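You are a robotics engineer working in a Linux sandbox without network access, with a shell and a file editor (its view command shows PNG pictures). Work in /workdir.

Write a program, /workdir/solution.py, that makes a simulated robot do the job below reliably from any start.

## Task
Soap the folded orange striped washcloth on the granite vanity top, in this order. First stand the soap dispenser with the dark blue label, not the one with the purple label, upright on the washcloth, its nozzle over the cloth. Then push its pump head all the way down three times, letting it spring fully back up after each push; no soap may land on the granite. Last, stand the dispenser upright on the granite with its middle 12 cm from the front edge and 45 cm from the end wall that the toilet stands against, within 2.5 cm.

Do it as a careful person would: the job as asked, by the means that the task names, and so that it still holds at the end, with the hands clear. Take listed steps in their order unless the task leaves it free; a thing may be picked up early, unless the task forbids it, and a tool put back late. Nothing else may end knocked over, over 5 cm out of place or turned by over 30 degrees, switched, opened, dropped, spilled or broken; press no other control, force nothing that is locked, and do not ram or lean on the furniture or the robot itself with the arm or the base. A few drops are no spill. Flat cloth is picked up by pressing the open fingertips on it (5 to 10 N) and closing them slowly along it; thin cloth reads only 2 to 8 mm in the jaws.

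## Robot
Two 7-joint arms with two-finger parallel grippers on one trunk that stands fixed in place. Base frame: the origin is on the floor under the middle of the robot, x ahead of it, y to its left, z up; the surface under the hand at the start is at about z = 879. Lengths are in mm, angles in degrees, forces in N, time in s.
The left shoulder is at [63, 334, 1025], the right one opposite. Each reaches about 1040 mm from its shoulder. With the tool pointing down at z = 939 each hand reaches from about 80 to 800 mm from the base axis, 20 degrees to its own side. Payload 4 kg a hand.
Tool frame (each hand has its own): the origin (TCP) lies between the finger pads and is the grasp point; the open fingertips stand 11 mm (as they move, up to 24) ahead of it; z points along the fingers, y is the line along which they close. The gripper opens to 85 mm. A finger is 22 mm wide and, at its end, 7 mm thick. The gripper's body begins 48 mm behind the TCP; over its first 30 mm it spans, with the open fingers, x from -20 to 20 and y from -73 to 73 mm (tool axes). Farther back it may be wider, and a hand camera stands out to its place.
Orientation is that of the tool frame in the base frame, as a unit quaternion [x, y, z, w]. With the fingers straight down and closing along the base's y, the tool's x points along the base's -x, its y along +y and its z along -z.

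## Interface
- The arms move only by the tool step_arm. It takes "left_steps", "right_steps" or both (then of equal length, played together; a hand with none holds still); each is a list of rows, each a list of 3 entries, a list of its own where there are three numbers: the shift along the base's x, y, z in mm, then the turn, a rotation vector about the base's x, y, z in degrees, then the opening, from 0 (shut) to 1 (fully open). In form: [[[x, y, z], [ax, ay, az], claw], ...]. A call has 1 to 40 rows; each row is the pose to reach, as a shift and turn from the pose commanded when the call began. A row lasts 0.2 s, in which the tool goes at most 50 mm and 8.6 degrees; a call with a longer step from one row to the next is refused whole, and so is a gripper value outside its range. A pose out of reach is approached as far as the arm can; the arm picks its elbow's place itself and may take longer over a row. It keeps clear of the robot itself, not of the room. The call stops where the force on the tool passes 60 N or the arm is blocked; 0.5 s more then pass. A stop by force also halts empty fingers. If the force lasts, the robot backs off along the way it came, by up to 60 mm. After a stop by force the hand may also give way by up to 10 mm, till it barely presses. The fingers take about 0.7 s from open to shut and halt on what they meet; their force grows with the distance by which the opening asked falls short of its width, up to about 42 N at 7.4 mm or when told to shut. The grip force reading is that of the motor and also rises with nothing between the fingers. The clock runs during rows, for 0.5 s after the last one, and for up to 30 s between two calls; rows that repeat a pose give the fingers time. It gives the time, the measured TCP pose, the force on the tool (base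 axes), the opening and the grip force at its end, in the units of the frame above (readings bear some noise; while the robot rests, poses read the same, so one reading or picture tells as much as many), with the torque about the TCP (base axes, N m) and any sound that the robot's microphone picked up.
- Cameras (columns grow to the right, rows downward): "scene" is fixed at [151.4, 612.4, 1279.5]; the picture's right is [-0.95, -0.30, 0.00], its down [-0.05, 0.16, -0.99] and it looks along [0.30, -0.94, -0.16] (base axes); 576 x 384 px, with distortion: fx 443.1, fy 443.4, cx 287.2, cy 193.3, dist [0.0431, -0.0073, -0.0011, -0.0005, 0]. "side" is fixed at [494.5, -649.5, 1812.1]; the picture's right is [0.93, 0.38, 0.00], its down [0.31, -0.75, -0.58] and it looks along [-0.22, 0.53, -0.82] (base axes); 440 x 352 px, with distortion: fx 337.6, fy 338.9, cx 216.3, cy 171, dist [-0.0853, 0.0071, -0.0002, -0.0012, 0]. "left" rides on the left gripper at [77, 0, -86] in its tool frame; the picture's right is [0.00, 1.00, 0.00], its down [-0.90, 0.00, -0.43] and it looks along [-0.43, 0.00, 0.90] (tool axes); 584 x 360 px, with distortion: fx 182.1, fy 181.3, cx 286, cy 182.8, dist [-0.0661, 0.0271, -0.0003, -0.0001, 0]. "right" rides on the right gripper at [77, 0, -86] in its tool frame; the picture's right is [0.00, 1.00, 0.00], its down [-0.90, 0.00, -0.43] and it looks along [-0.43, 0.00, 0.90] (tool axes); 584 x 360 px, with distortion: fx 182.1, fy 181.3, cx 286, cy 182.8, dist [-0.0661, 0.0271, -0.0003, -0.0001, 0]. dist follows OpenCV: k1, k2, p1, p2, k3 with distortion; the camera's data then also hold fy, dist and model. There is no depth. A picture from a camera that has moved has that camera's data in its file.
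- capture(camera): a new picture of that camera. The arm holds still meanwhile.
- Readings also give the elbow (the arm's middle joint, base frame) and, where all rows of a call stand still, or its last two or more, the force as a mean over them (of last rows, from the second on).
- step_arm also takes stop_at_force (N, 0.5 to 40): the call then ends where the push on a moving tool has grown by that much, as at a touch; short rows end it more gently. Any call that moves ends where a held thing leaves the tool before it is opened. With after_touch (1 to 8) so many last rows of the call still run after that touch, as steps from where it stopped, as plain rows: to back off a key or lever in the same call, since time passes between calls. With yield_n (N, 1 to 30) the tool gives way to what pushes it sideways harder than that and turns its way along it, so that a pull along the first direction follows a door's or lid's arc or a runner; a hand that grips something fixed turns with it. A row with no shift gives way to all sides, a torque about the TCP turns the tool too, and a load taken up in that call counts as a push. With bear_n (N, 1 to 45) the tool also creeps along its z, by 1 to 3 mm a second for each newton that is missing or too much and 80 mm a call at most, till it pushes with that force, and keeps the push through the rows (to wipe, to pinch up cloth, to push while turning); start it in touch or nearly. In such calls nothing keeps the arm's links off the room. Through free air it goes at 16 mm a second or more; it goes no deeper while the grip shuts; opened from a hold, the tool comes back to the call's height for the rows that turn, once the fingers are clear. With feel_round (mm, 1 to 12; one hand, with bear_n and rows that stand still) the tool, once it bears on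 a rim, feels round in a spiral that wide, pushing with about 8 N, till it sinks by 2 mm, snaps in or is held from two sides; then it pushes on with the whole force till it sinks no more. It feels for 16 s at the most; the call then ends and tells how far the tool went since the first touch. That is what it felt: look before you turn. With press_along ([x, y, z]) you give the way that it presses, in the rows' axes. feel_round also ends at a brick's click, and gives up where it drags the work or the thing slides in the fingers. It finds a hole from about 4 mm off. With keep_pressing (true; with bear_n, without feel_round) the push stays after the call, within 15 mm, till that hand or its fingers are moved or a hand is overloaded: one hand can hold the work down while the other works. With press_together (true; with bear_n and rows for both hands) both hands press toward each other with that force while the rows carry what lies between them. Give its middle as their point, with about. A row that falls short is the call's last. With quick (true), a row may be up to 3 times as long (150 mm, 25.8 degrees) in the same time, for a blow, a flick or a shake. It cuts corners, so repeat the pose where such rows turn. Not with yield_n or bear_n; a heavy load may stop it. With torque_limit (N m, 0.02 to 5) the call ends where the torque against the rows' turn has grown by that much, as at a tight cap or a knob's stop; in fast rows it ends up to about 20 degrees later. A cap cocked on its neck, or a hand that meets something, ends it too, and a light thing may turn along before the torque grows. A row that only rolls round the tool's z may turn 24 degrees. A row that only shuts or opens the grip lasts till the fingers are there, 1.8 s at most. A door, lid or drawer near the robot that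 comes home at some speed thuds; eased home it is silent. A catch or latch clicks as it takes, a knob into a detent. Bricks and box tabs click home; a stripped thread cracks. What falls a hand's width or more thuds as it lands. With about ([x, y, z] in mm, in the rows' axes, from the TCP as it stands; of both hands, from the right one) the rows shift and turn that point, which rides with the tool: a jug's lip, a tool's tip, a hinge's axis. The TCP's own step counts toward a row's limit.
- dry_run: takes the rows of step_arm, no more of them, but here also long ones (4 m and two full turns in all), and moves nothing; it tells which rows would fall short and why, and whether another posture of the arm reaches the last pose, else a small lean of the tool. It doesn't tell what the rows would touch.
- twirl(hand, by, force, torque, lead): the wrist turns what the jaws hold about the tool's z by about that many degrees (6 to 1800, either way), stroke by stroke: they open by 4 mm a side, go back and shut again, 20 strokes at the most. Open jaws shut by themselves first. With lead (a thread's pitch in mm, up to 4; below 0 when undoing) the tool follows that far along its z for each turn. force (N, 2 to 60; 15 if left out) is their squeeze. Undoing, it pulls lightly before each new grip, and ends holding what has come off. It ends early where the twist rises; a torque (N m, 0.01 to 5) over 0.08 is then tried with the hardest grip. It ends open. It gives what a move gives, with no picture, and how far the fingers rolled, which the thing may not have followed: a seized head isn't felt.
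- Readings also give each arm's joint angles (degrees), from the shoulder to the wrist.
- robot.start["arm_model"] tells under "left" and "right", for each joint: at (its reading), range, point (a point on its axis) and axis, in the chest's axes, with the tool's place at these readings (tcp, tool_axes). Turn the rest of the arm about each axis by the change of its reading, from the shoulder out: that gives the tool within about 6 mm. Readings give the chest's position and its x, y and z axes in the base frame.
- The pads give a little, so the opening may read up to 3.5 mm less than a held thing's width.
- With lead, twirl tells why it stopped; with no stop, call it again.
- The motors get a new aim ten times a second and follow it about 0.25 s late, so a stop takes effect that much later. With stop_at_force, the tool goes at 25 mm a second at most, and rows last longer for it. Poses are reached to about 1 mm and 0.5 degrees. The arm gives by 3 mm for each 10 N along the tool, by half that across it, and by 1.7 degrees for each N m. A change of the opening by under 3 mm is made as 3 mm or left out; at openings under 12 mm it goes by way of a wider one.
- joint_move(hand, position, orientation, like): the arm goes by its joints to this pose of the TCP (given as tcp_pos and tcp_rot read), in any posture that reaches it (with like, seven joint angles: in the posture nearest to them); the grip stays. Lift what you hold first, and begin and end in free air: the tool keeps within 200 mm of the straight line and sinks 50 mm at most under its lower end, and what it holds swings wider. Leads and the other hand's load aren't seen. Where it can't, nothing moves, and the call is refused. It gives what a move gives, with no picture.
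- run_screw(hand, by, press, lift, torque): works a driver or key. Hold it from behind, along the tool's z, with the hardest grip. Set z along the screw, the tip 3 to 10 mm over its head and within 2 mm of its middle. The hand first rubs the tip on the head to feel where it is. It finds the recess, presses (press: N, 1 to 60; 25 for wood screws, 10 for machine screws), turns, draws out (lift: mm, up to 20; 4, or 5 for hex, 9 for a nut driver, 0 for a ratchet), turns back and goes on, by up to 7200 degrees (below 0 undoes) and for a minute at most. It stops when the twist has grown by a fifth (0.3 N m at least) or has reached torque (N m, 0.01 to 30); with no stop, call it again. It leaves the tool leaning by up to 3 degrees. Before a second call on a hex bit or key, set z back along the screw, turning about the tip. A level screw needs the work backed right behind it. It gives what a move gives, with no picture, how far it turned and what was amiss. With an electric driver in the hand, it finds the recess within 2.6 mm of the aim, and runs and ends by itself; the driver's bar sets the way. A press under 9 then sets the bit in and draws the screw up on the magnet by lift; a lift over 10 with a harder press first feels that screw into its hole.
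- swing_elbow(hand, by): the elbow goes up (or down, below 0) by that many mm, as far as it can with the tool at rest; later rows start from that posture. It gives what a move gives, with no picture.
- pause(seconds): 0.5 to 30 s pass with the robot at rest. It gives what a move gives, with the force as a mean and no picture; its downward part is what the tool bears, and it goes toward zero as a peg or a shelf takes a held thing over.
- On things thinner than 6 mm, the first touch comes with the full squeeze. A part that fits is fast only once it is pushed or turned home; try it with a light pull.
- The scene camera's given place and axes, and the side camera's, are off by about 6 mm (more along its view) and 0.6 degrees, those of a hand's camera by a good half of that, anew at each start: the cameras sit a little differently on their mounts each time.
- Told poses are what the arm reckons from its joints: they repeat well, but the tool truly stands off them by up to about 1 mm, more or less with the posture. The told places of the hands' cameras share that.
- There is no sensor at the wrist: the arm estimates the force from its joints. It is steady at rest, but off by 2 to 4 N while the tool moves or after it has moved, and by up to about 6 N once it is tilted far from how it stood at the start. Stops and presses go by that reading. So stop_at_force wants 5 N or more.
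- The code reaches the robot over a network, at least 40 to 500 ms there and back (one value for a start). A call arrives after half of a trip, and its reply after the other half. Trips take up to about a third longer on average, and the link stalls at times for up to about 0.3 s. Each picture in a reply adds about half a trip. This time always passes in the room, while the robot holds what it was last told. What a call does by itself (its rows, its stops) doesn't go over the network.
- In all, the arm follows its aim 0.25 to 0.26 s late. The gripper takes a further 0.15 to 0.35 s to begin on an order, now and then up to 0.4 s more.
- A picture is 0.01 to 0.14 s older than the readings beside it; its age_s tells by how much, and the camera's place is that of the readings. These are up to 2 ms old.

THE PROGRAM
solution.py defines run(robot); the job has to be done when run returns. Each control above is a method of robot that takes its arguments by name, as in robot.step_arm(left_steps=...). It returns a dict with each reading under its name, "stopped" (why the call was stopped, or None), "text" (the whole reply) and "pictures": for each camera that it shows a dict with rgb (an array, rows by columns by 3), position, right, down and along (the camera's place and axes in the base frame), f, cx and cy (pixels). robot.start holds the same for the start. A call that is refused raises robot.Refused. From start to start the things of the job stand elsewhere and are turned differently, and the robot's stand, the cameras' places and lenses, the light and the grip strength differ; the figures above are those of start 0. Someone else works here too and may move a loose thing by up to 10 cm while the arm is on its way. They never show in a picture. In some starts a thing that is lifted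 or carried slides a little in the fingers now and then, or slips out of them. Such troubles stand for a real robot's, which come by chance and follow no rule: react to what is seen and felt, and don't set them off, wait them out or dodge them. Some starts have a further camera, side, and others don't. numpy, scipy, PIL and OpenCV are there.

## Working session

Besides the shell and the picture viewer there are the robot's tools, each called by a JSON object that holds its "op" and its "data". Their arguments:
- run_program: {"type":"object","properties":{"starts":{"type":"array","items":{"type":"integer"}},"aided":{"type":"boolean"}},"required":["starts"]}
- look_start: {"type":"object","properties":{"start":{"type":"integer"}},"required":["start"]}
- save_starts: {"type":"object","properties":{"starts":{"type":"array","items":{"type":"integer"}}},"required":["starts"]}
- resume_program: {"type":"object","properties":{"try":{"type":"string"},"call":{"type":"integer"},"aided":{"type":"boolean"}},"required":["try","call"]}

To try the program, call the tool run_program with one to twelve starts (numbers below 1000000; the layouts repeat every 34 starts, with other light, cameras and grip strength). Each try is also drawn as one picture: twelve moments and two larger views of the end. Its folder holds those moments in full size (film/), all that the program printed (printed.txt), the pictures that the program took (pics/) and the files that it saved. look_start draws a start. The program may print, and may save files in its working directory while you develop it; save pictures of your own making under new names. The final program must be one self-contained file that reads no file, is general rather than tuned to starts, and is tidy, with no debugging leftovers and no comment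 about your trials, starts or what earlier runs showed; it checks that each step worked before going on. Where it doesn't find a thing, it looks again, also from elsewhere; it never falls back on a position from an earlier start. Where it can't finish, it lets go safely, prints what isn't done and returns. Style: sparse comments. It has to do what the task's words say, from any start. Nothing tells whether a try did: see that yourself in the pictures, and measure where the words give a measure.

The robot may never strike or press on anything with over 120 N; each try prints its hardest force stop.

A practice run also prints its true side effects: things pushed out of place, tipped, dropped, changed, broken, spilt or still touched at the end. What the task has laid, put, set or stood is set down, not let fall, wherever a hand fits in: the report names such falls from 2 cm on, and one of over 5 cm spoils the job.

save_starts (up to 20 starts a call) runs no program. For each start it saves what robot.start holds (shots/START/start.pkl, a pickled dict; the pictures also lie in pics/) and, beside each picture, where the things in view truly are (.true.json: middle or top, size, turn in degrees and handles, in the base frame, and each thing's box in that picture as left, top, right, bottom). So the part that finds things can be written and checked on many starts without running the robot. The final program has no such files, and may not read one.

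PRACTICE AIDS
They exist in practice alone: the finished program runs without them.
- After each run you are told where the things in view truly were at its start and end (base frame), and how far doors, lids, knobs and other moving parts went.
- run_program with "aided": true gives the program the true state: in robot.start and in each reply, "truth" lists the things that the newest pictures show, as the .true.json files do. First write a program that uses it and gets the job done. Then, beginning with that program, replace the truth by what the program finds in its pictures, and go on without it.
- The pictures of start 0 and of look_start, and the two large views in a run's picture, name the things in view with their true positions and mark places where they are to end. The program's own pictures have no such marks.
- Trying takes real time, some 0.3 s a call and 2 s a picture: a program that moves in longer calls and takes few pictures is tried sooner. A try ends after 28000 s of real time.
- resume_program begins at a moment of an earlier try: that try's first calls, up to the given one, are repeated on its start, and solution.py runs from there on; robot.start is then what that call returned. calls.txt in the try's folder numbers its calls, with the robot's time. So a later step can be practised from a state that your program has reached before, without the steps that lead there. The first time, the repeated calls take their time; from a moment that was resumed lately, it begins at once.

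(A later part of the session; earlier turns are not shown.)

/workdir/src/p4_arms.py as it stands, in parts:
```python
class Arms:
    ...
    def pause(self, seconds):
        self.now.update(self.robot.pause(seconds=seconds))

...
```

```bash
cd /workdir && cat src/p1_view.py src/p2_counter.py; cat dev/hooks.py; cat dev/rig3.py
```

```text
class View:
    """One picture of a hand camera, with the camera's place and what the gripper hides."""

    def __init__(self, picture, hand, tcp, axes, opening):
        self.hand = hand
        self.rgb = np.asarray(picture["rgb"], np.uint8)
        self.grey = self.rgb.mean(2, np.float32)
        self.focal = np.array([picture["f"], picture.get("fy", picture["f"])])
        self.centre = np.array([picture["cx"], picture["cy"]])
        self.dist = np.array(picture.get("dist", np.zeros(5)), float)
        self.told = np.array(picture["position"], float), np.array([picture[k] for k in ("right", "down", "along")])
        self.position, self.axes = self.told
        hidden = np.zeros(self.grey.shape, np.uint8)
        for box in gripper_boxes(opening)[1:]:
            corners = np.array(list(itertools.product(*box.T))) @ axes.T + tcp
            local = (corners - self.position) @ self.axes.T
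            pixels = local[:, :2] / np.maximum(local[:, 2:], 5) * self.focal + self.centre
            cv2.fillConvexPoly(hidden, cv2.convexHull(pixels.astype(np.int32)), 1)
        self.open = 1 - cv2.dilate(hidden, np.ones((19, 19), np.uint8)).astype(np.float32)

    def correct(self, error, granite, trust):
        """Apply the mount's error, and rate each pixel's colour against the granite's."""
        self.position, self.axes = self.mounted(error)
        self.trust = trust
        red, green, blue = np.moveaxis(self.rgb / granite.astype(np.float32), 2, 0)
        total = red + green + blue + 0.15
        self.pale = np.minimum(np.minimum(red, green), blue)
        self.dark = np.clip((0.6 - self.pale) / 0.15, 0, 1)
        # Where its red is burnt out, orange looks yellow or white.
        burnt = self.rgb[..., 0] > 248
        warm = (red - blue - abs(np.minimum(green - (red + blue) / 2, ~burnt))) / total
        self.lit = self.open * (~burnt | (warm > 0.035))
        self.orange = np.clip((warm - 0.02) / 0.025, 0, 1) * (red > 0.7) * self.lit
        self.blue = np.clip(((blue - np.maximum(red, green)) / total - 0.04) / 0.08, 0, 1) * self.lit

    def mounted(self, error):
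        """The camera's place and axes, given its mount's error (shift, then turn, in its own axes)."""
        position, axes = self.told
        return position + error[:3] @ axes, Rotation.from_rotvec(error[3:], degrees=True).as_matrix() @ axes

    def project(self, points):
        local = (np.asarray(points, float) - self.position) @ self.axes.T
        depth = np.maximum(local[..., 2], 1e-3)
        x, y = np.clip(local[..., 0] / depth, -3, 3), np.clip(local[..., 1] / depth, -3, 3)
        k1, k2, p1, p2, k3 = self.dist
        r2 = x * x + y * y
        radial = np.where(r2 < 4.5, 1 + r2 * (k1 + r2 * (k2 + r2 * k3)), 3)
        bent = np.stack([x * radial + 2 * p1 * x * y + p2 * (r2 + 2 * x * x),
                         y * radial + 2 * p2 * x * y + p1 * (r2 + 2 * y * y)], -1)
        return (bent * self.focal + self.centre).astype(np.float32)

    def sample(self, points, *images):
        """What the images hold where a 2-D array of points appears; zero outside the picture."""
        pixels = self.project(points)
        return [cv2.remap(image, pixels, None, cv2.INTER_LINEAR) for image in images]


def blur(image, sigma):
    return cv2.GaussianBlur(image, (0, 0), sigma)


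def speckle(view, points, step):
    """The granite's pattern as the view shows it on a grid of points, and where it shows any."""
    grey, shown = view.sample(points, view.grey, view.open)
    shown = (shown > 0.99).astype(np.float32)
    fine, coarse = (blur(grey * shown, s / step) / (blur(shown, s / step) + 1e-3) for s in (2.5, 9))
    return (fine - coarse) / (coarse + 20) * shown, shown


def agreement(first, second, sigma):
    """Local correlation of two patterns; blank areas count as none."""
    return blur(first * second, sigma) / np.sqrt((blur(first ** 2, sigma) + 5e-5) * (blur(second ** 2, sigma) + 5e-5))


def match_patches(first, second, size=32, reach=9):
    """Rows, columns and shifts of the patches of one pattern that are found again in the other."""
    (a, a_shown), (b, b_shown) = first, second
    whole = cv2.erode(a_shown * b_shown, np.ones((size + 8, size + 8), np.uint8))
    half, found = size // 2, []
    margin = half + reach
    for i, j in itertools.product(range(margin, a.shape[0] - margin, 24), range(margin, a.shape[1] - margin, 24)):
        patch = a[i - half:i + half, j - half:j + half]
        if not whole[i, j] or np.median(abs(patch)) < 0.002:
            continue
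        score = cv2.matchTemplate(b[i - margin:i + margin, j - margin:j + margin], patch, cv2.TM_CCOEFF_NORMED)
        k, m = np.unravel_index(score.argmax(), score.shape)
        if score[k, m] < 0.65 or not (0 < k < 2 * reach and 0 < m < 2 * reach):
            continue
        lines = np.array([score[k - 1:k + 2, m], score[k, m - 1:m + 2]])
        bend = 2 * lines[:, 1] - lines[:, 0] - lines[:, 2]
        if bend.min() > 0.02:
            found.append([i, j, *(np.array([k, m]) - reach + (lines[:, 2] - lines[:, 0]) / (2 * bend))])
    return np.reshape(found, (-1, 4))


def work_plane(height, step):
    return grid(UP * height, heading(0), heading(90), np.arange(100, 1400, step), np.arange(-900, 800, step))


def calibrate(views, top):
    """The mount errors of both cameras and the top's height that make the views agree on the granite."""
    step = 2.5
    plane = work_plane(top, step)
    origin = plane[0, 0]
    patterns = [speckle(view, plane, step) for view in views]
    pairs = []
    for i, j in itertools.combinations(range(len(views)), 2):
        found = match_patches(patterns[i], patterns[j])
        rays = []
        for view, cells in ((views[i], found[:, :2]), (views[j], found[:, :2] + found[:, 2:])):
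            rays.append((origin + np.pad(cells * step, ((0, 0), (0, 1))) - view.position) @ view.axes.T)
        pairs.append((i, j, *rays))
    if sum(len(pair[2]) for pair in pairs) < 20:
        return None

    def misfit(x):
        poses = [view.mounted(x[:6] if view.hand == "left" else x[6:12]) for view in views]

        def land(k, rays):
            position, axes = poses[k]
            world = rays @ axes
            return position[:2] + world[:, :2] * (x[12] - position[2]) / world[:, 2:]

        gaps = np.concatenate([land(i, a) - land(j, b) for i, j, a, b in pairs])
        gaps /= (1 + (gaps ** 2).sum(1, keepdims=True) / 2) ** 0.45
        return np.concatenate([gaps.ravel() * 10 / np.sqrt(len(gaps)), (x - told) / spread])

    told, spread = np.append(np.zeros(12), top), np.append(np.tile([3, 3, 3, 0.4, 0.4, 0.4], 2), 5)
    x = optimize.least_squares(misfit, told).x
    return {"left": x[:6], "right": x[6:12]}, x[12]


def granite_seen(views, points, step):
    """For each view, how well its pattern at these points is borne out by a view from another place."""
    patterns = [speckle(view, points, step)[0] for view in views]
    seen = np.zeros((len(views), *points.shape[:2]), np.float32)
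    for i, j in itertools.combinations(range(len(views)), 2):
        if np.linalg.norm(views[i].position - views[j].position) > 100:
            seen[[i, j]] = np.maximum(seen[[i, j]], agreement(patterns[i], patterns[j], 8 / step))
    return seen


def shows_granite(views, points, step):
    return granite_seen(views, points, step).max(0) > 0.7


def exposures(views, top):
    """For each hand's camera: the granite's mean colour, and the share of it that is not burnt out."""
    plane = work_plane(top, 4)
    pixels = {hand: [np.full((20, 3), 190.0)] for hand in HANDS}
    for view, seen in zip(views, granite_seen(views, plane, 4)):
        rgb, = view.sample(plane, view.rgb)
        pixels[view.hand].append(rgb[ndimage.minimum_filter(seen, 7) > 0.5])
    pixels = {hand: np.concatenate(found) for hand, found in pixels.items()}
    return {hand: (rgb[rgb.max(1) < 250].mean(0), (rgb.min(1) < 246).mean()) for hand, rgb in pixels.items()}


@dataclass
class Counter:
    """The vanity top: a point of its front edge and the heading from there to the mirror."""
    origin: np.ndarray
    angle: float

    @property
    def inward(self):
        return heading(self.angle)

    @property
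    def leftward(self):
        return heading(self.angle + 90)

    def point(self, inward, leftward, height=0):
        return self.origin + inward * self.inward + leftward * self.leftward + height * UP

    def measure(self, points):
        return (points - self.origin) @ np.column_stack([self.inward, self.leftward, UP])

    def plane(self, height, step):
        return grid(self.point(0, 0, height), self.inward, self.leftward,
                    np.arange(0, TOP_DEPTH, step), np.arange(-1000, 1000, step))

    def mirror(self):
        return np.concatenate([self.plane(height, 30)[-1] + self.inward * 35 for height in range(20, 400, 30)])


def guess_front(views, top):
    """The longest straight step from dark to light that has granite behind it."""
    step = 4
    plane = work_plane(top, step)
    slope, count = 0, 0
    for view in views:
        grey, shown = view.sample(plane, view.grey, view.open)
        shown = ndimage.minimum_filter(shown, 9) > 0.99
        slope = slope + np.clip(np.gradient(blur(np.log(grey + 20), 1.5)), -0.08, 0.08) * shown
        count = count + shown
    slope = np.moveaxis(slope / np.maximum(count, 2), 0, -1)
    granite = blur(shows_granite(views, plane, step).astype(np.float32), 3)
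    cells = np.argwhere(np.linalg.norm(slope, axis=2) > 0.02)
    slope, points = slope[tuple(cells.T)], plane[tuple(cells.T)]
    best = (0, 0, 0)
    for angle in np.arange(-75, 75.5, 0.5):
        normal = heading(angle)
        behind = ndimage.map_coordinates(granite, (cells + normal[:2] * 45 / step).T, order=0)
        votes = np.bincount(((points @ normal + 1000) / step).astype(int), slope @ normal[:2] * behind)
        votes = ndimage.uniform_filter1d(votes, 3)
        best = max(best, (votes.max(), angle, (votes.argmax() + 0.5) * step - 1000))
    return Counter(heading(best[1]) * best[2] + UP * top, best[1]) if best[0] > 2 else None


def refine_front(views, counter):
    """Fit the front edge in the views from above it; from farther out the slab's face shows too."""
    across, along = np.arange(-35.0, 36), np.arange(-1200.0, 1200, 4)
    strip = grid(counter.origin, counter.inward, counter.leftward, across, along)
    found = []
    for view in views:
        grey, shown = view.sample(strip, view.grey, view.open)
        rise = ndimage.gaussian_filter1d(np.log(grey + 20).reshape(len(across), -1, 10).mean(2), 2, axis=0, order=1)
        inward, leftward, height = counter.measure(view.position)
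        for k in np.flatnonzero((shown.reshape(len(across), -1, 10).min((0, 2)) > 0.99) & (rise.max(0) > 0.02)):
            place = along[10 * k + 5]
            doubt = 1 + np.hypot(place - leftward, height) / 300 + max(0, -inward) / 25
            found.append([place, across[rise[:, k].argmax()], doubt])
    if len(found) < 10:
        return None
    place, offset, doubt = np.transpose(found)
    line = optimize.least_squares(lambda x: (x[0] + x[1] * place / 1000 - offset) / doubt,
                                  [np.median(offset), 0], loss="cauchy").x
    return Counter(counter.point(line[0] - EDGE_ROUNDING, 0), counter.angle - np.degrees(line[1] / 1000))


def find_end_wall(views, counter, start):
    """The end wall's place along the edge, to the right of start, from the granite splash that lines it.

    The top's pattern ends at the splash, and the face's pattern agrees between views in its upright plane.
    """
    places, depths = start - np.arange(0, 1100, 4), np.arange(20, TOP_DEPTH - 60, 3)
    granite = shows_granite(views, grid(counter.origin, counter.leftward, counter.inward, places, depths), 4)
    ends = np.convolve(granite.mean(1), np.repeat([-1 / 20, 1 / 20], 20), "same")
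    positions = [view.position for view in views]
    apart = spatial.distance.cdist(positions, positions) > 100
    scores = np.zeros(len(places))
    for k in np.flatnonzero(ends > 0.25):
        face = grid(counter.point(0, places[k]), UP, counter.inward, np.arange(16, 90, 3), depths)
        patterns = np.array([np.tanh(speckle(view, face, 3)[0] / 0.04) for view in views])
        columns = (patterns * np.tensordot(apart, patterns, 1)).sum(0).mean(0)
        scores[k] = np.percentile(ndimage.uniform_filter1d(columns, 15), 35)
    note("wall", scores.max(), ends[scores.argmax()], places[scores.argmax()])
    if scores.max() < 0.25:
        return None
    peak = (scores > 0.75 * scores.max()) & (abs(places - places[scores.argmax()]) < 30)
    return places[peak].mean() - SPLASH_THICKNESS

# ---- development hooks ----
import pickle as _pickle, traceback as _tb, time as _time
_L = []
_S = dict(truth={}, rel=None, t=0, events=[], views=[], errs=[])
def note(*a):
    _L.append('   ' + ' '.join(f'{x:.2f}' if isinstance(x, (float, np.floating)) else str(x) for x in a))
def _event(s):
    _S['events'].append(f"t={_S['t']:.0f} {s}"); _L.append('!! ' + s)
class _Proxy:
    def __init__(self, robot):
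        self._r = robot; self.start = robot.start; self.Refused = robot.Refused; self._see(robot.start); self.n = 0; self.last = robot.start
    def _see(self, r, hand=None):
        for t in r.get('truth') or []:
            n = t['name']; old = _S['truth'].get(n); _S['truth'][n] = t
            if old is None or 'centre' not in t or 'clip' in n or n == 'blue soap pump': continue
            d = np.array(t['centre']) - old['centre']
            if n == 'blue soap bottle':
                held = [h for h in HANDS if self.last[h + '_grip_force'] > 10 and 5 < self.last[h + '_opening'] < 60]
                if held and hand:
                    p = np.array(self.last[held[0] + '_tcp_pos']); R = Rotation.from_quat(self.last[held[0] + '_tcp_rot']).as_matrix()
                    az = bearing(R[:, 1]) + 90; c = t['centre'] - p
                    rel = np.array([c @ heading(az), c @ heading(az + 90), c[2], wrap(t['yaw'] - az), t['tilt']])
                    if _S['rel'] is not None and abs(rel - _S['rel']).max() > 2.5: _event(f'slide {np.round(rel - _S["rel"], 0).tolist()}')
                    if _S['rel'] is None: note('rel', *rel)
                    _S['rel'] = rel; continue
                if held: continue
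                if _S['rel'] is not None: _S['rel'] = None; note('released', t['centre'], t['yaw'], t['tilt']); continue
            if np.linalg.norm(d[:2]) > 3.5 or abs(d[2]) > 11: _event(f"moved {n} {d.tolist()} yaw {old.get('yaw')}>{t.get('yaw')} tilt {t.get('tilt')}")
    def __getattr__(self, name):
        def call(**k):
            try: r = getattr(self._r, name)(**k)
            except self.Refused as e: _event(f'refused {name} {e}'); raise
            self.n += 1
            hand = k.get('hand') or k.get('camera') or ('left' if 'left_steps' in k else 'right')
            if name == 'capture': _L.append(f'{self.n} capture {hand}')
            elif name == 'dry_run':
                if 'would fall short' in r['text']: _L.append(f'{self.n} dry {hand} ' + r['text'][:300].replace('\n', ' '))
            else:
                self.last = r; _S['t'] = r['time_s']
                _L.append(f"{self.n} {name} {hand} t={r['time_s']} p={r[hand + '_tcp_pos']} F={r[hand + '_force']} o={r[hand + '_opening']}/{r[hand + '_grip_force']} q={np.round(r[hand + '_joint angles']).astype(int).tolist()} {(r['stopped'] or '')[30:70]}")
                for t in r.get('truth') or []:
                    if t['name'] == 'blue soap pump' and (t['now'] > 0.2 or _S.get('down')):
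                        _L[-1] += f" PUMP {t['now']}"; _S['down'] = t['now'] > 0.2
                        _S.setdefault('pump', []).append((t['now'], r[hand + '_force'][2]))
                extra = [x for x in r['text'].split('\n') if x and not x.startswith(('left_', 'right_', 'chest', 'time_s')) and 'as much as was asked' not in x and 'joints allow' not in x]
                if extra: _event(str(extra)[:260])
            self._see(r, None if name == 'capture' else hand)
            return r
        return call
_view0 = Arms.view
def _view(self, hand, picture=None):
    picture = picture or self.robot.capture(camera=hand)['pictures'][hand]
    _S['views'].append(dict(picture, hand=hand, tcp=self.now[hand + '_tcp_pos'], rot=self.now[hand + '_tcp_rot'], opening=self.opening(hand), truth=dict(_S['truth']), t=_S['t']))
    return _view0(self, hand, picture)
Arms.view = _view
def _wrap(cls, name, after=None):
    f = getattr(cls, name)
    def g(self, *a, **k):
        _L.append(f'> {name} {[np.round(x).tolist() if isinstance(x, (np.ndarray, float)) else x for x in a]} {k or ""}')
        r = f(self, *a, **k)
        if after: after(self, r)
        return r
    setattr(cls, name, g)
def _true_goal():
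    V = _S['truth'].get('vanity top')
    return V and np.array(V['top']) - 40 * heading(V['yaw'] - 180.) + 30 * heading(V['yaw'] - 90.)
def _located(job, r):
    T = _S['truth']; p = T.get('blue soap pump'); b = T.get('blue soap bottle')
    if r: _event('had to look again')
    if p and b:
        e = job.dispenser.head - p['handles'][0] + [0, 0, 3]; n = wrap(job.dispenser.nozzle - b['yaw'] + 90); c = (job.cloth - T['orange washcloth']['centre'])[:2]
        note('ERR head', *e, 'nozzle', n, 'cloth', *c); _S['errs'].append([np.linalg.norm(e[:2]), abs(e[2]), abs(n), np.linalg.norm(c)])
_wrap(Job, 'locate', _located)
def _still(job, r):
    a, b = map(float, [x for x in _L if x.startswith('   still')][-1].split()[1:]); _S.setdefault('still', []).append([a, a / b])
    if not r: _event('not still there')
    else: _located(job, False)
_wrap(Job, 'still_there', _still)
def _held(job, r):
    a = [float(x) for x in _L[-1].split()[1:]]; hand = [h for h in HANDS if job.arms.holds(h)][0]
    true = held_foot(job.arms, hand)[2] + 82 - _S['truth']['blue soap bottle']['centre'][2] if 'blue soap bottle' in _S['truth'] else a[0]
    _L[-1] += f' true {true:.1f}'; _S.setdefault('held', []).append([a[1], -abs(a[0] - max(true, 0))])
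_wrap(Job, 'check_hold', _held)
_wrap(Job, 'choose_grasp', lambda j, r: (note('grasp', *r), _S.setdefault('plans', []).append(f'{r[0][0]}{r[1]:.0f}/{r[2]}/{r[3]:.0f}')))
_wrap(Job, 'choose_push', lambda j, r: (note('push', *r), _S.__setitem__('push', f'{r[0][0]}{r[1]:.0f}/{r[2]}')))
_wrap(Job, 'map_top', lambda j, r: note('top', j.top, j.cameras and {h: (np.round(c[0], 2).tolist(), c[1].astype(int).tolist(), round(c[2], 2)) for h, c in j.cameras.items()}, j.counter))
for _n in ('pick', 'carry', 'set_down', 'let_go', 'stroke', 'watch', 'look_for_wall', 'withdraw'): _wrap(Job, _n)
_init0 = Job.__init__
def _init(self, robot): _init0(self, robot); _S['job'] = self
Job.__init__ = _init
_run0 = run
def run(robot):
    t0 = _time.process_time()
    try: _run0(_Proxy(robot))
    except Exception: print(_tb.format_exc()[-900:])
    job = _S['job']; g = _true_goal()
    s = f"plans {_S.get('plans')} {_S.get('push')} cpu {_time.process_time() - t0:.0f} mem {__import__('resource').getrusage(0).ru_maxrss // 1000} trust {job.cameras and [round(float(c[2]), 2) for c in job.cameras.values()]}"
    if g is not None and job.goal is not None and _S['errs']:
        s += f" goal {np.round(job.goal - g).astype(int).tolist()} end {np.round(_S['truth']['blue soap bottle']['centre'] - g)[:2].tolist()} maxerr {np.round(np.max(_S['errs'], 0), 1).tolist()}"
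    P = np.array(_S.get('pump', [(0, 0)])); mid = P[(P[:, 0] > 5) & (P[:, 0] < 12.5)]
    s += f" bottoms {int(((P[1:, 0] > 12.8) & (P[:-1, 0] <= 12.8)).sum())} at {np.median(mid[:, 1] / (mid[:, 0] + 3) * 16) if len(mid) else 0:.0f}N max {P[:, 1].max():.0f}N still {np.round(np.min(_S.get('still', [[0, 0]]), 0), 1).tolist()} held {np.round(np.min(_S.get('held', [[0, 0]]), 0), 1).tolist()}"
    print(s); print('\n'.join(_S['events'][:14]))
    open('log.txt', 'w').write('\n'.join(_L) + '\n')
    _pickle.dump(dict(views=_S['views'], truth=_S['truth'], obstacles=job.obstacles, goal=job.goal, cloth=job.cloth, cameras=job.cameras, top=job.top, counter=job.counter and (job.counter.origin, job.counter.angle)), open('views.pkl', 'wb'))

# Resume in mid-carry after a real slip; the survey is rebuilt from that try's pictures.
import glob as _glob, json as _json
from PIL import Image as _Image
_M = np.array([[0, 1, 0], [-0.9026, 0, -0.4305], [-0.4305, 0, 0.9026]])
def _old_view(f):
    j = _json.load(open(f[:-4] + '.json')); j['rgb'] = np.array(_Image.open(f).convert('RGB'))
    axes = np.array([j[k] for k in ('right', 'down', 'along')]).T @ _M
    return View(j, f.split('_')[-1][:-4], np.array(j['position']) - axes @ [77, 0, -86], axes, 85 if '/000_' in f else 50)
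def run(robot):
    t = robot.start['time_s']
    src, first_step = ('040_start2078', True) if t < 100 else ('038_start2078', False) if t < 200 else ('033_start1022', False)
    fs = sorted(_glob.glob(f'/workdir/runs/{src}/pics/*_left.png') + _glob.glob(f'/workdir/runs/{src}/pics/*_right.png'))
    n = np.array([_json.load(open(f[:-4] + '.json'))['position'] for f in fs])
    k = next(i for i in range(2, len(n)) if 'left' in fs[i] and abs(n[i:i + 2] - n[i + 2:i + 4]).max() < 1)
    robot.start = dict(_pickle.load(open('/workdir/shots/4/start.pkl', 'rb')), **{k: v for k, v in robot.pause(seconds=0.5).items() if k != 'pictures'})
    robot.start['truth'] = []
    job = Job(_Proxy(robot)); job.arms.asked = dict(left=50, right=0)
    job.views = [_old_view(f) for f in fs[:k + 2]]; job.map_top(); job.map_top(); C, V = job.counter, job.views
    job.cloth = find_cloth(V, C); job.goal = C.point(120, find_end_wall(V, C, C.measure(job.cloth)[1]) + 450)
    job.dispenser = find_dispenser(V[-2:], C, job.cloth, None); job.hollows = find_hollows(V, C, job.cloth)
    job.dark_things = find_dark_things(V, C, job.dispenser)
    job.obstacles = np.concatenate([C.mirror(), job.dark_things, find_neighbour(V, C, job.dispenser)])
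    if not first_step: job.dispenser = Dispenser(job.cloth + UP * HEAD_HEIGHT, 120)
    job.width, job.slides = 27.5, [0, 0]
    def once(name, f):
        def g(*a, **k):
            del job.__dict__[name]
            return f()
        setattr(job, name, g)
    once('choose_grasp', lambda: ('right', job.arms.azimuth('right'), 40, job.arms.azimuth('right')))
    once('pick', lambda: True); once('carry', lambda: job.check_hold('right'))
    try:
        if first_step: job.stand(True); job.pump()
        job.stand(False); print('Done')
    except Trouble as e: print('Stopped', e)
    job.withdraw(); print('\n'.join(_S['events'][:8])); open('log.txt', 'w').write('\n'.join(_L) + '\n')
```

```bash
cd /workdir && ls runs | tail -45; ls runs/045_start2078; cat runs/045_start2078/log.txt | cut -c1-220
```

```text
031_start377
032_start140
032_start174
032_start37
033_start1020
033_start1021
033_start1022
033_start1023
033_start1024
033_start1025
034_start1023
035_start1023
036_start1026
036_start1027
036_start1028
036_start1029
036_start1057
036_start1058
037_start2040
037_start2041
037_start2042
037_start2043
037_start2044
037_start2045
038_start2046
038_start2047
038_start2048
038_start2049
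038_start2077
038_start2078
039_start2040
039_start2043
039_start2044
040_start2078
040_start3060
040_start3061
040_start3062
040_start3063
040_start3064
041_start2078
042_start2078
043_start1022
044_start2078
045_start2078
046_start1022
calls.txt
film
film.png
log.txt
pics
printed.txt
solution.py
> map_top [] 
   top 878.98 {'left': ([-0.46, 7.09, -4.5, -0.21, -0.02, 0.15], [201, 153, 129], np.float64(1.0)), 'right': ([-2.44, 0.09, -5.3, 0.22, -0.15, -0.19], [175, 177, 178], np.float64(1.0))} Counter(origin=array([230.76876015
> map_top [] 
   top 878.98 {'left': ([-0.45, 7.09, -4.5, -0.21, -0.02, 0.15], [201, 153, 129], np.float64(1.0)), 'right': ([-2.44, 0.1, -5.29, 0.22, -0.16, -0.19], [175, 177, 178], np.float64(1.0))} Counter(origin=array([230.76875622
   cloth 1.02
   wall 2.39 0.53 -727.26
   soap 0.35
   head 1.17 682.71 176.16 1078.32
   nozzle 126.00 1.55 0.42
   head 2.48 689.43 76.05 1048.98
   nozzle 144.00 3.03 0.60
> check_hold ['right'] 
1 capture right
   slid 44 0.57 15
> set_down ['right'] 
2 step_arm right t=173.9 p=[345.1, -264.0, 1079.5] F=[-1.5, 0.1, 1.7] o=27.2/44.4 q=[44, -31, 41, 129, -11, 46, 50]  the force on the tool changed by as muc
   rel 2.16 3.54 -114.50 157.20 8.00
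> let_go ['right'] 
3 step_arm right t=175.6 p=[345.1, -264.0, 1078.2] F=[-0.7, -0.5, -1.0] o=49.9/0.0 q=[44, -31, 41, 129, -11, 46, 51] 
   released [338.0, -255.0, 964.0] -162.00 6
4 step_arm right t=177.5 p=[305.4, -306.8, 1147.3] F=[-0.1, 1.0, -1.9] o=49.9/0.0 q=[36, -38, 36, 118, -7, 65, 47] 
!! moved blue soap bottle [-7.0, 9.0, -3.0] yaw -162.0>176.0 tilt 0
> locate [[349.0, -260.0, 918.0]] 
5 capture left
6 capture right
   cloth 1.00
   cloth 1.02
   soap 0.31
   head 0.68 331.21 -242.15 1072.35
   nozzle 84.00 0.96 0.86
   ERR head 0.21 3.85 -4.65 nozzle -2.00 cloth 1.50 0.29
> choose_grasp [[351.0, -297.0, 879.0]] {'skip': 0}
> watch ['left', [331.0, -242.0, 874.0], [351.0, -297.0, 879.0]] 
8 step_arm left t=181.0 p=[341.3, 30.0, 1238.8] F=[-1.5, 2.2, 0.4] o=50.4/0.0 q=[10, -3, -5, 90, -44, 81, 77] 
   grasp right 59.04 40 57.44
> pick ['right', 59.0, 40] 
10 step_arm right t=182.1 p=[305.3, -306.6, 1160.2] F=[0.9, 0.3, -2.9] o=49.9/0.1 q=[36, -38, 35, 116, -7, 67, 46] 
11 step_arm right t=183.4 p=[298.9, -296.4, 1158.0] F=[-0.6, -1.4, -1.2] o=49.9/0.1 q=[46, -38, 42, 114, -8, 71, 55] 
12 step_arm right t=184.6 p=[299.1, -295.5, 1104.8] F=[-0.6, -0.7, -0.5] o=49.9/0.1 q=[47, -39, 46, 123, -6, 63, 58] 
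> locate [[331.0, -242.0, 874.0]] 
13 capture left
14 capture right
   cloth 1.00
   cloth 1.02
   soap 0.26
   head 0.79 332.74 -242.84 1074.00
   nozzle 84.00 0.72 0.61
   ERR head 1.74 3.16 -3.00 nozzle -2.00 cloth 1.41 -0.38
15 step_arm right t=187.6 p=[329.8, -247.8, 1036.6] F=[-0.9, -1.2, -0.4] o=49.9/0.0 q=[58, -32, 54, 134, -10, 43, 62] 
16 step_arm right t=189.2 p=[331.3, -248.1, 1040.0] F=[-2.2, -1.0, 4.8] o=29.1/44.5 q=[58, -32, 54, 134, -10, 42, 62] 
   rel 1.64 1.35 -79.00 121.41 0.00
> carry ['right', [333.0, -243.0, 876.0], 59.0, 40] 
17 step_arm right t=190.7 p=[328.4, -247.0, 1080.4] F=[0.0, -0.9, -4.2] o=27.2/44.7 q=[53, -32, 47, 127, -10, 52, 58] 
!! slide [-4.0, 3.0, -0.0, 1.0, 5.0]
> check_hold ['right'] 
18 capture right
   slid 4 0.71 -1
> set_down ['right'] 
19 step_arm right t=194.8 p=[328.9, -246.5, 1043.3] F=[-1.3, -1.7, -1.3] o=27.2/44.5 q=[57, -32, 53, 132, -10, 44, 62] : the force on the tool changed by as mu
> let_go ['right'] 
20 step_arm right t=196.3 p=[328.9, -246.6, 1043.3] F=[-1.4, -1.7, -0.9] o=49.9/0.3 q=[57, -32, 53, 132, -10, 44, 62] 
   released [317.0, -247.0, 961.0] -178.00 0
21 step_arm right t=198.2 p=[299.5, -297.1, 1112.4] F=[-0.5, -0.7, -1.8] o=49.9/0.0 q=[47, -39, 46, 121, -6, 64, 58] 
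> locate [[332.0, -242.0, 882.0]] 
22 capture left
23 capture right
   cloth 1.01
   cloth 1.02
   soap 0.24
   head 0.70 317.20 -245.27 1077.38
   nozzle 94.00 1.12 0.56
   ERR head 0.20 1.73 0.38 nozzle 2.00 cloth 1.20 -0.85
> choose_grasp [[351.0, -297.0, 879.0]] {'skip': 3}
> watch ['left', [317.0, -245.0, 879.0], [351.0, -297.0, 879.0]] 
25 step_arm left t=200.7 p=[333.8, 29.5, 1238.3] F=[0.3, 1.2, -0.2] o=50.4/0.0 q=[10, -4, -6, 91, -44, 80, 77] 
   grasp right 59.39 35 57.44
> pick ['right', 59.0, 35] 
27 step_arm right t=201.8 p=[288.8, -293.6, 1114.5] F=[0.6, -0.9, -1.6] o=49.9/0.1 q=[44, -36, 40, 119, -5, 68, 55] 
> locate [[317.0, -245.0, 879.0]] 
28 capture left
29 capture right
   cloth 1.04
   cloth 1.02
   soap 0.23
   head 0.67 317.40 -243.83 1076.02
   nozzle 94.00 0.97 0.52
   ERR head 0.40 3.17 -0.98 nozzle 2.00 cloth 1.48 -1.60
30 step_arm right t=205.0 p=[315.0, -247.2, 1039.7] F=[-1.5, -1.4, -0.4] o=49.9/0.0 q=[52, -29, 47, 132, -9, 48, 59] 
31 step_arm right t=206.5 p=[315.5, -247.8, 1041.6] F=[-0.1, -0.3, 0.9] o=28.0/44.7 q=[52, -29, 46, 131, -9, 48, 59] 
   rel 1.81 0.48 -80.60 124.35 0.00
> carry ['right', [317.0, -244.0, 878.0], 59.0, 35] 
32 step_arm right t=208.0 p=[314.3, -247.8, 1084.1] F=[-0.6, -0.5, -1.8] o=27.2/31.3 q=[49, -30, 41, 124, -9, 57, 55] 
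!! slide [-0.0, -4.0, -42.0, -7.0, 2.0]
> check_hold ['right'] 
33 capture right
   slid 46 0.68 0
> set_down ['right'] 
34 step_arm right t=210.2 p=[314.1, -248.3, 1084.0] F=[-1.7, -1.1, 1.9] o=27.2/45.1 q=[49, -30, 41, 124, -9, 57, 55]  the force on the tool changed by as muc
> let_go ['right'] 
35 step_arm right t=212.3 p=[314.0, -248.3, 1084.0] F=[-1.2, -0.5, -1.6] o=50.4/0.0 q=[49, -30, 41, 124, -9, 57, 55] 
   released [318.0, -251.0, 961.0] 177.00 0
36 step_arm right t=214.2 p=[289.1, -292.8, 1156.2] F=[-0.9, -1.4, -1.6] o=50.4/0.0 q=[45, -35, 38, 112, -6, 75, 52] 
> locate [[316.0, -244.0, 922.0]] 
37 capture left
38 capture right
   cloth 1.01
   cloth 1.02
   soap 0.21
   head 0.46 316.64 -252.32 1077.46
   nozzle 88.00 0.71 0.18
   ERR head -1.36 -1.32 0.46 nozzle 1.00 cloth 1.20 -0.85
> choose_grasp [[351.0, -297.0, 879.0]] {'skip': 3}
> watch ['left', [317.0, -252.0, 879.0], [351.0, -297.0, 879.0]] 
40 step_arm left t=216.6 p=[334.0, 25.1, 1239.3] F=[-0.6, 1.3, -0.8] o=50.4/0.0 q=[11, -4, -6, 91, -44, 80, 76] 
   grasp right 58.00 35 57.44
> pick ['right', 58.0, 35] 
42 step_arm right t=217.9 p=[286.6, -299.5, 1114.8] F=[-0.6, -0.7, 0.2] o=50.4/0.0 q=[44, -37, 41, 119, -5, 68, 54] 
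> locate [[317.0, -252.0, 879.0]] 
43 capture left
44 capture right
   cloth 1.03
   cloth 1.02
   soap 0.24
   head 0.65 318.84 -247.88 1073.87
   nozzle 84.00 0.82 0.57
   ERR head 0.84 3.12 -3.13 nozzle -3.00 cloth 1.57 -0.86
45 step_arm right t=221.3 p=[316.6, -251.4, 1037.3] F=[-0.4, -1.4, -1.2] o=50.4/0.0 q=[51, -29, 46, 132, -9, 47, 58] 
46 step_arm right t=222.8 p=[317.2, -251.9, 1040.6] F=[0.6, 0.9, 3.9] o=28.5/44.7 q=[51, -30, 46, 132, -9, 47, 57] 
   rel 1.19 -0.20 -79.60 125.28 0.00
> carry ['right', [319.0, -248.0, 876.0], 58.0, 35] 
47 step_arm right t=224.3 p=[315.6, -251.5, 1081.4] F=[-1.1, -0.6, -3.1] o=26.9/44.9 q=[48, -30, 40, 125, -8, 56, 53] 
!! slide [-3.0, 4.0, -1.0, 3.0, 3.0]
> check_hold ['right'] 
48 capture right
   slid 3 0.84 -2
> set_down ['right'] 
49 step_arm right t=228.5 p=[315.3, -251.6, 1043.4] F=[-1.3, -1.4, -1.0] o=26.9/44.7 q=[51, -29, 45, 131, -9, 49, 57] : the force on the tool changed by as mu
> let_go ['right'] 
50 step_arm right t=229.8 p=[315.4, -251.7, 1043.5] F=[-0.4, -1.4, -1.1] o=49.9/0.1 q=[51, -29, 45, 131, -9, 49, 57] 
   released [308.0, -251.0, 961.0] -174.00 0
51 step_arm right t=231.7 p=[289.1, -296.0, 1118.0] F=[0.5, -0.8, -2.7] o=49.9/0.1 q=[44, -36, 40, 119, -5, 68, 54] 
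> locate [[318.0, -248.0, 882.0]] 
52 capture left
53 capture right
   cloth 1.03
   cloth 1.02
   soap 0.21
   head 0.54 307.63 -251.63 1075.99
   nozzle 94.00 1.15 0.25
   ERR head -0.37 -0.63 -1.01 nozzle -2.00 cloth 1.20 -0.85
> choose_grasp [[351.0, -297.0, 879.0]] {'skip': 6}
> watch ['left', [308.0, -252.0, 878.0], [351.0, -297.0, 879.0]] 
55 step_arm left t=234.1 p=[329.7, 25.9, 1238.9] F=[0.1, 0.5, -0.4] o=50.4/0.0 q=[11, -4, -6, 92, -44, 80, 76] 
   grasp right 48.76 30 47.44
> pick ['right', 49.0, 30] 
57 step_arm right t=235.5 p=[274.9, -287.9, 1117.0] F=[-0.8, 0.9, -1.4] o=49.9/0.1 q=[33, -35, 27, 120, -4, 69, 42] 
> locate [[308.0, -252.0, 878.0]] 
58 capture left
59 capture right
   cloth 1.03
   cloth 1.02
   soap 0.20
   head 0.46 307.32 -250.50 1072.14
   nozzle 94.00 1.03 0.19
   ERR head -0.68 0.50 -4.86 nozzle -2.00 cloth 1.20 -0.85
60 step_arm right t=238.8 p=[304.6, -253.9, 1036.4] F=[-0.4, -0.4, 0.9] o=49.9/0.0 q=[38, -27, 32, 132, -8, 49, 46] 
61 step_arm right t=240.8 p=[305.2, -254.2, 1038.2] F=[-1.0, -0.2, 1.3] o=28.8/38.0 q=[38, -27, 31, 132, -8, 49, 46] 
   rel 4.16 -1.41 -77.20 140.27 0.00
> carry ['right', [307.0, -251.0, 874.0], 49.0, 30] 
62 step_arm right t=242.3 p=[304.6, -253.2, 1083.6] F=[-0.8, -0.6, -3.8] o=26.9/43.4 q=[36, -29, 27, 125, -7, 58, 42] 
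!! slide [-0.0, -1.0, -1.0, 4.0, 2.0]
> check_hold ['right'] 
63 capture right
   slid 0 0.70 0
> set_down ['right'] 
64 step_arm right t=246.8 p=[305.1, -253.2, 1040.8] F=[-0.7, -1.4, 0.0] o=26.9/43.7 q=[38, -27, 30, 132, -8, 49, 45] : the force on the tool changed by as mu
> let_go ['right'] 
65 step_arm right t=248.0 p=[305.1, -253.2, 1040.7] F=[-0.7, -1.5, -0.2] o=49.6/0.1 q=[38, -27, 30, 132, -8, 49, 45] 
   released [312.0, -253.0, 961.0] -167.00 0
66 step_arm right t=249.9 p=[274.6, -287.0, 1118.9] F=[0.3, -0.3, -2.6] o=49.6/0.1 q=[33, -35, 27, 119, -5, 69, 42] 
> locate [[308.0, -250.0, 879.0]] 
67 capture left
68 capture right
   cloth 1.04
   cloth 1.02
   soap 0.21
   head 0.50 276.11 -242.96 1076.04
   nozzle 208.00 0.78 0.41
   ERR head -35.89 10.04 -0.96 nozzle 105.00 cloth 1.20 -0.85
> choose_grasp [[351.0, -297.0, 879.0]] {'skip': 6}
> watch ['right', [276.0, -243.0, 878.0], [351.0, -297.0, 879.0]] 
   grasp left -69.72 55 -65.48
> pick ['left', -70.0, 55] 
70 step_arm left t=254.1 p=[248.7, -167.5, 1158.8] F=[-0.4, 1.1, -0.9] o=50.4/0.1 q=[16, -2, -51, 111, -12, 15, 13] 
71 step_arm left t=255.8 p=[247.5, -167.7, 1089.5] F=[-0.2, -0.3, 1.5] o=50.4/0.1 q=[46, 4, -23, 121, 15, 0, -14] 
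> locate [[276.0, -243.0, 878.0]] 
72 capture left
73 capture right
   cloth 1.10
   cloth 1.02
   soap 0.30
   head 0.54 275.62 -242.63 1072.81
   nozzle 208.00 1.12 0.39
   ERR head -36.38 10.37 -4.19 nozzle 105.00 cloth 1.09 0.58
74 step_arm left t=259.0 p=[273.5, -236.1, 1035.4] F=[-1.3, 1.8, 1.2] o=50.4/0.1 q=[69, 17, 1, 116, 10, -8, -10] 
!! moved blue soap bottle [1.0, -4.0, 1.0] yaw -167.0>-167.0 tilt 3
75 step_arm left t=260.7 p=[273.5, -236.0, 1035.3] F=[-1.2, 1.7, 0.9] o=0.0/33.8 q=[69, 17, 1, 116, 10, -8, -10] 
!! moved blue soap bottle [-1.0, 5.0, -1.0] yaw -167.0>-167.0 tilt 0
> let_go ['left'] 
76 step_arm left t=262.4 p=[273.4, -236.0, 1035.3] F=[-1.4, 1.6, 1.1] o=49.9/0.0 q=[69, 17, 1, 116, 10, -8, -10] 
!! moved blue soap bottle [6.0, 1.0, 2.0] yaw -167.0>-167.0 tilt 4
77 step_arm left t=264.3 p=[247.7, -166.6, 1086.7] F=[0.7, 0.1, -0.5] o=49.9/0.1 q=[54, 3, -16, 122, 14, 0, -13] 
!! moved blue soap bottle [-6.0, -1.0, -2.0] yaw -167.0>-167.0 tilt 0
> locate [[276.0, -243.0, 875.0]] 
78 capture left
79 capture right
   cloth 1.10
   cloth 1.02
   soap 0.30
   head 0.55 275.67 -242.18 1071.87
   nozzle 208.00 1.04 0.48
   ERR head -36.33 9.82 -5.13 nozzle 105.00 cloth 1.09 0.58
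> choose_grasp [[351.0, -297.0, 879.0]] {'skip': 9}
> watch ['right', [276.0, -242.0, 874.0], [351.0, -297.0, 879.0]] 
   grasp left -89.74 35 -65.48
> pick ['left', -90.0, 35] 
81 step_arm left t=267.6 p=[248.0, -166.5, 1159.2] F=[-0.4, 0.6, -1.5] o=49.9/0.0 q=[36, -2, -31, 112, -10, 15, 11] 
82 step_arm left t=269.5 p=[276.1, -185.9, 1158.8] F=[-0.7, 1.7, 0.1] o=49.9/0.1 q=[36, 14, -28, 82, -11, 55, 32] 
83 step_arm left t=270.6 p=[274.6, -186.4, 1109.3] F=[0.0, 0.8, 0.6] o=49.9/0.0 q=[36, 15, -28, 89, -12, 46, 34] 
> locate [[276.0, -242.0, 874.0]] 
84 capture left
85 capture right
   cloth 1.11
   cloth 1.02
   soap 0.38
   head 0.47 276.28 -243.15 1076.29
   nozzle 208.00 1.03 0.41
   ERR head -35.72 8.85 -0.71 nozzle 105.00 cloth 1.20 -0.85
86 step_arm left t=273.8 p=[276.5, -239.2, 1039.8] F=[-0.7, 0.8, 1.7] o=50.9/0.1 q=[44, 24, -26, 90, -6, 36, 30] 
!! moved blue soap bottle [1.0, -7.0, 1.0] yaw -167.0>-148.0 tilt 3
87 step_arm left t=275.5 p=[276.5, -238.9, 1039.4] F=[-0.4, 0.8, 1.4] o=4.0/38.9 q=[43, 24, -26, 90, -6, 36, 30] 
!! moved blue soap bottle [-6.0, -5.0, 2.0] yaw -148.0>-148.0 tilt 5
> let_go ['left'] 
88 step_arm left t=277.0 p=[276.2, -238.7, 1040.1] F=[-0.5, 0.4, 0.4] o=49.9/0.0 q=[43, 24, -26, 90, -6, 36, 30] 
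!! moved blue soap bottle [8.0, 0.0, -2.0] yaw -148.0>-131.0 tilt 4
89 step_arm left t=278.9 p=[276.1, -186.9, 1113.4] F=[-0.3, -0.8, -1.8] o=49.9/0.1 q=[36, 15, -29, 89, -11, 47, 34] 
!! moved blue soap bottle [-5.0, 4.0, -1.0] yaw -131.0>-131.0 tilt 0
> locate [[276.0, -243.0, 878.0]] 
90 capture left
91 capture right
   cloth 1.09
   cloth 1.02
   soap 0.28
   head 0.33 309.43 -259.78 1074.60
> watch ['left', [276.0, -243.0, 878.0]] {'skip': 0}
93 step_arm left t=281.5 p=[275.9, -186.8, 1159.8] F=[-0.1, -0.1, -1.7] o=49.9/0.1 q=[36, 14, -29, 81, -10, 55, 32] 
94 step_arm left t=284.0 p=[353.8, 46.4, 1238.6] F=[-0.5, 0.7, -0.1] o=49.9/0.0 q=[-4, 6, -18, 81, -43, 92, 89] 
96 step_arm right t=285.3 p=[274.6, -286.9, 1159.5] F=[0.5, -0.5, -3.2] o=49.6/0.1 q=[33, -34, 25, 112, -5, 76, 40] 
97 step_arm right t=288.4 p=[178.7, -223.0, 1158.5] F=[1.8, -1.5, -0.8] o=49.6/0.0 q=[-15, -49, -26, 110, -9, 87, -21] 
98 capture left
99 capture right
   cloth 1.04
   cloth 1.02
   soap 0.31
   head 0.89 312.21 -260.01 1073.68
   nozzle 140.00 1.88 0.39
!! had to look again
   ERR head 2.21 -0.01 -3.32 nozzle 1.00 cloth 1.31 -0.10
> choose_grasp [[351.0, -297.0, 879.0]] {'skip': 9}
> watch ['left', [312.0, -260.0, 876.0], [351.0, -297.0, 879.0]] 
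101 step_arm left t=291.4 p=[331.9, 22.3, 1238.1] F=[0.8, 0.6, 0.6] o=49.9/0.1 q=[-3, -4, -19, 91, -44, 80, 76] 
   grasp right 56.69 45 57.44
> pick ['right', 57.0, 45] 
103 step_arm right t=295.2 p=[274.7, -318.0, 1158.6] F=[-1.9, 0.6, -1.7] o=49.6/0.1 q=[52, -51, 40, 116, 1, 70, 42] 
104 step_arm right t=296.3 p=[273.8, -317.6, 1101.1] F=[-0.7, -0.1, -0.7] o=49.6/0.0 q=[52, -54, 44, 126, 4, 63, 45] 
> locate [[312.0, -260.0, 876.0]] 
105 capture left
106 capture right
   cloth 1.03
   cloth 1.02
   soap 0.39
   head 0.83 311.51 -257.92 1076.70
   nozzle 140.00 1.17 0.90
   ERR head 1.51 2.08 -0.30 nozzle 1.00 cloth 1.57 -0.86
107 step_arm right t=299.6 p=[308.1, -262.5, 1038.9] F=[-1.1, -1.8, -1.2] o=49.6/0.0 q=[61, -46, 51, 138, 5, 41, 45] 
108 step_arm right t=301.4 p=[308.0, -262.7, 1038.8] F=[-1.8, -1.1, -1.6] o=26.4/45.2 q=[61, -46, 51, 138, 5, 42, 45] 
   rel 3.36 -0.18 -77.80 172.43 0.00
> carry ['right', [312.0, -258.0, 879.0], 57.0, 45] 
109 step_arm right t=302.9 p=[308.5, -262.8, 1084.1] F=[-0.8, -0.2, -4.3] o=26.4/44.6 q=[59, -46, 45, 131, 2, 49, 43] 
> check_hold ['right'] 
110 capture right
   slid 1 0.71 -1 true -0.5
> carry ['right', [312.0, -258.0, 879.0], 57.0, 45] 
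111 step_arm right t=304.3 p=[308.6, -262.7, 1084.2] F=[-0.2, -0.8, -3.5] o=26.4/44.7 q=[58, -46, 45, 131, 2, 49, 42] 
> check_hold ['right'] 
112 capture right
   slid 0 0.70 -1 true -0.4
> carry ['right', [331.0, -278.0, 879.0], 57.0, 45] 
113 step_arm right t=306.1 p=[328.9, -282.0, 1083.3] F=[-1.0, 1.2, -2.1] o=26.4/44.7 q=[62, -46, 51, 128, 4, 50, 45] 
> check_hold ['right'] 
114 capture right
   slid 1 0.66 -1 true -0.4
> carry ['right', [351.0, -297.0, 879.0], 57.0, 45] 
115 step_arm right t=307.8 p=[347.1, -301.7, 1085.0] F=[-1.6, 0.7, -2.8] o=26.4/44.8 q=[65, -47, 56, 125, 6, 52, 48] 
> check_hold ['right'] 
116 capture right
   slid 0 0.68 -2 true -0.6
> set_down ['right'] 
117 step_arm right t=312.4 p=[347.9, -301.6, 1039.2] F=[-1.5, -0.9, 0.2] o=26.4/44.7 q=[68, -48, 63, 131, 9, 45, 50] : the force on the tool changed by as mu
> let_go ['right'] 
118 step_arm right t=313.7 p=[347.3, -302.7, 1039.3] F=[-0.2, -0.8, -1.0] o=50.4/0.4 q=[68, -48, 63, 131, 9, 45, 50] 
   released [350.0, -298.0, 961.0] -131.00 0
119 step_arm right t=315.6 p=[312.7, -356.2, 1102.7] F=[0.1, -1.3, -2.3] o=50.4/0.2 q=[58, -53, 55, 120, 7, 65, 51] 
> locate [[351.0, -297.0, 879.0]] 
120 capture left
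121 capture right
   cloth 1.00
   cloth 1.02
   soap 0.32
   head 0.86 352.73 -293.68 1072.55
   nozzle 142.00 1.00 0.48
   ERR head 2.73 4.32 -4.45 nozzle 3.00 cloth 1.35 -0.17
> withdraw [] 
122 step_arm right t=318.2 p=[313.1, -355.9, 1179.1] F=[-0.7, -1.5, -3.2] o=50.4/0.1 q=[57, -48, 49, 108, 2, 75, 48] 
```

View /workdir/runs/045_start2078/film.png

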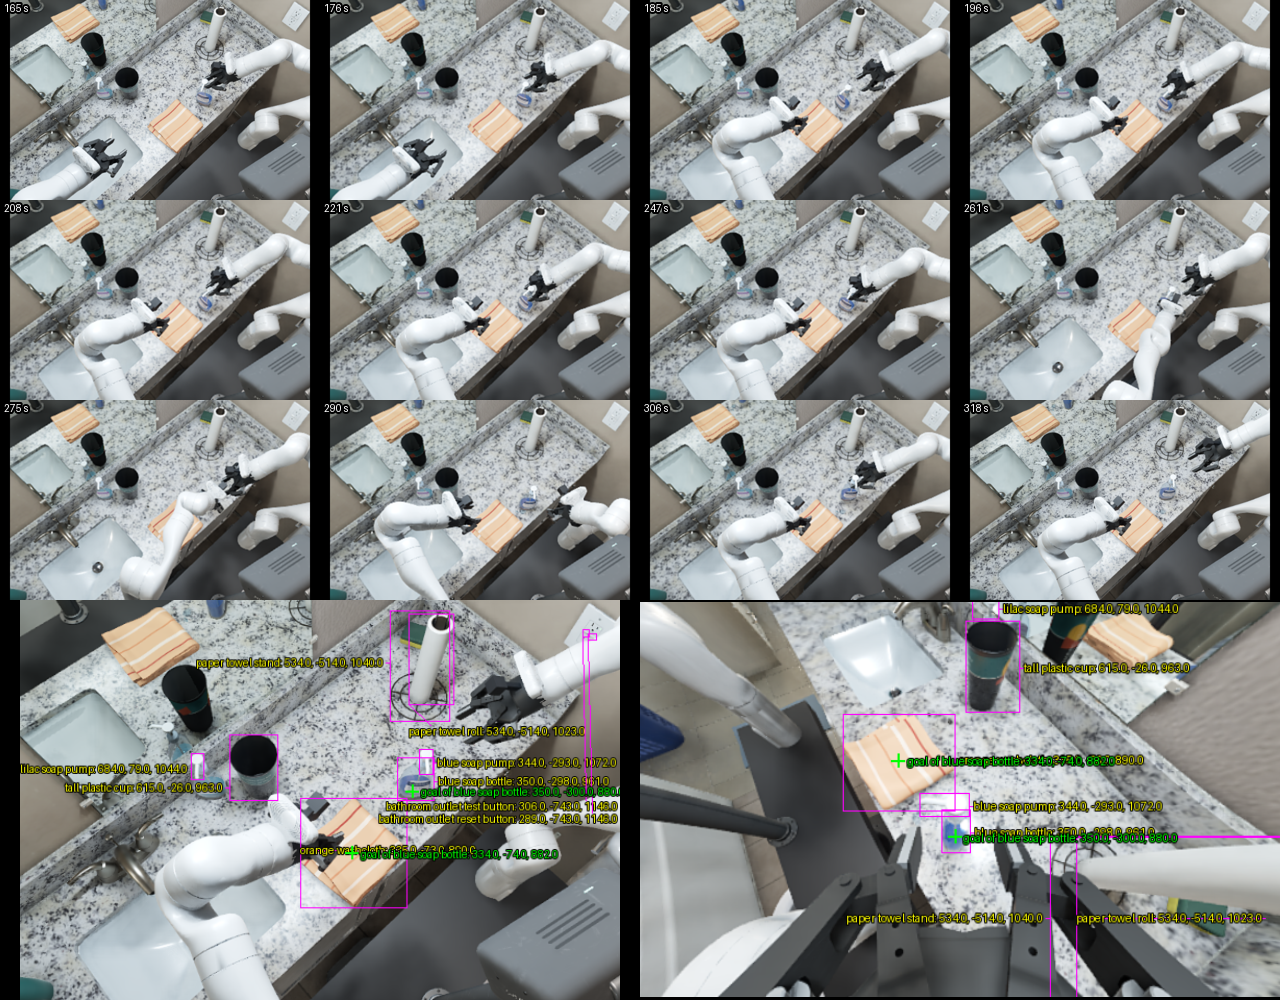

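```bash
cd /workdir && cat runs/045_start2078/printed.txt | head -40; head -5 runs/045_start2078/calls.txt; sed -n 125,140p runs/045_start2078/calls.txt | cut -c1-200; wc -l runs/045_start2078/calls.txt; ls runs/045_start2078/pics | tail -70 | grep png | tr '\n' ' '; ls runs/045_start2078/film
```

```text
Trying again: the dispenser slipped in the fingers.
Trying again: the dispenser slipped in the fingers.
Trying again: the dispenser slipped in the fingers.
Trying again: the dispenser slipped in the fingers.
Trying again: the dispenser slipped in the fingers.
Done
t=178 moved blue soap bottle [-7.0, 9.0, -3.0] yaw -162.0>176.0 tilt 0
t=191 slide [-4.0, 3.0, -0.0, 1.0, 5.0]
t=208 slide [-0.0, -4.0, -42.0, -7.0, 2.0]
t=224 slide [-3.0, 4.0, -1.0, 3.0, 3.0]
t=242 slide [-0.0, -1.0, -1.0, 4.0, 2.0]
t=259 moved blue soap bottle [1.0, -4.0, 1.0] yaw -167.0>-167.0 tilt 3
t=261 moved blue soap bottle [-1.0, 5.0, -1.0] yaw -167.0>-167.0 tilt 0
t=262 moved blue soap bottle [6.0, 1.0, 2.0] yaw -167.0>-167.0 tilt 4
1 7.8 s joint_move
2 9.3 s step_arm
3 17.3 s joint_move
4 18.8 s step_arm
5 19.0 s capture
125 161.9 s step_arm
126 162.1 s capture
127 163.7 s step_arm
128 163.9 s capture
129 165.4 s step_arm
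130 165.6 s capture
131 167.0 s pause
132 171.4 s capture
133 173.9 s step_arm
134 175.6 s step_arm
135 177.5 s step_arm
136 177.7 s capture
137 178.0 s capture
138 178.9 s dry_run
139 181.0 s step_arm
140 181.2 s dry_run
253 runs/045_start2078/calls.txt
182_left.png 183_right.png 188_left.png 189_right.png 194_right.png 198_left.png 199_right.png 204_left.png 205_right.png 210_right.png 214_left.png 215_right.png 221_left.png 222_right.png 226_right.png 231_left.png 232_right.png 236_left.png 237_right.png 243_left.png 244_right.png 249_left.png 250_right.png 256_left.png 257_right.png 264_left.png 265_right.png 272_left.png 273_right.png 277_right.png 279_right.png 282_right.png 284_right.png 288_left.png 289_right.png 00_165s.png
01_176s.png
02_185s.png
03_196s.png
04_208s.png
05_221s.png
06_247s.png
07_261s.png
08_275s.png
09_290s.png
10_306s.png
11_318s.png
```

```bash
cd /workdir && cat > solution.py <<'E'
def run(robot):
    robot.pause(seconds=0.5)
E
sed -n '133p;150p;165p;205p;220p' runs/045_start2078/calls.txt
```

```text
133 173.9 s step_arm
150 194.8 s step_arm
165 210.2 s step_arm
205 259.0 s step_arm
220 278.9 s step_arm
```

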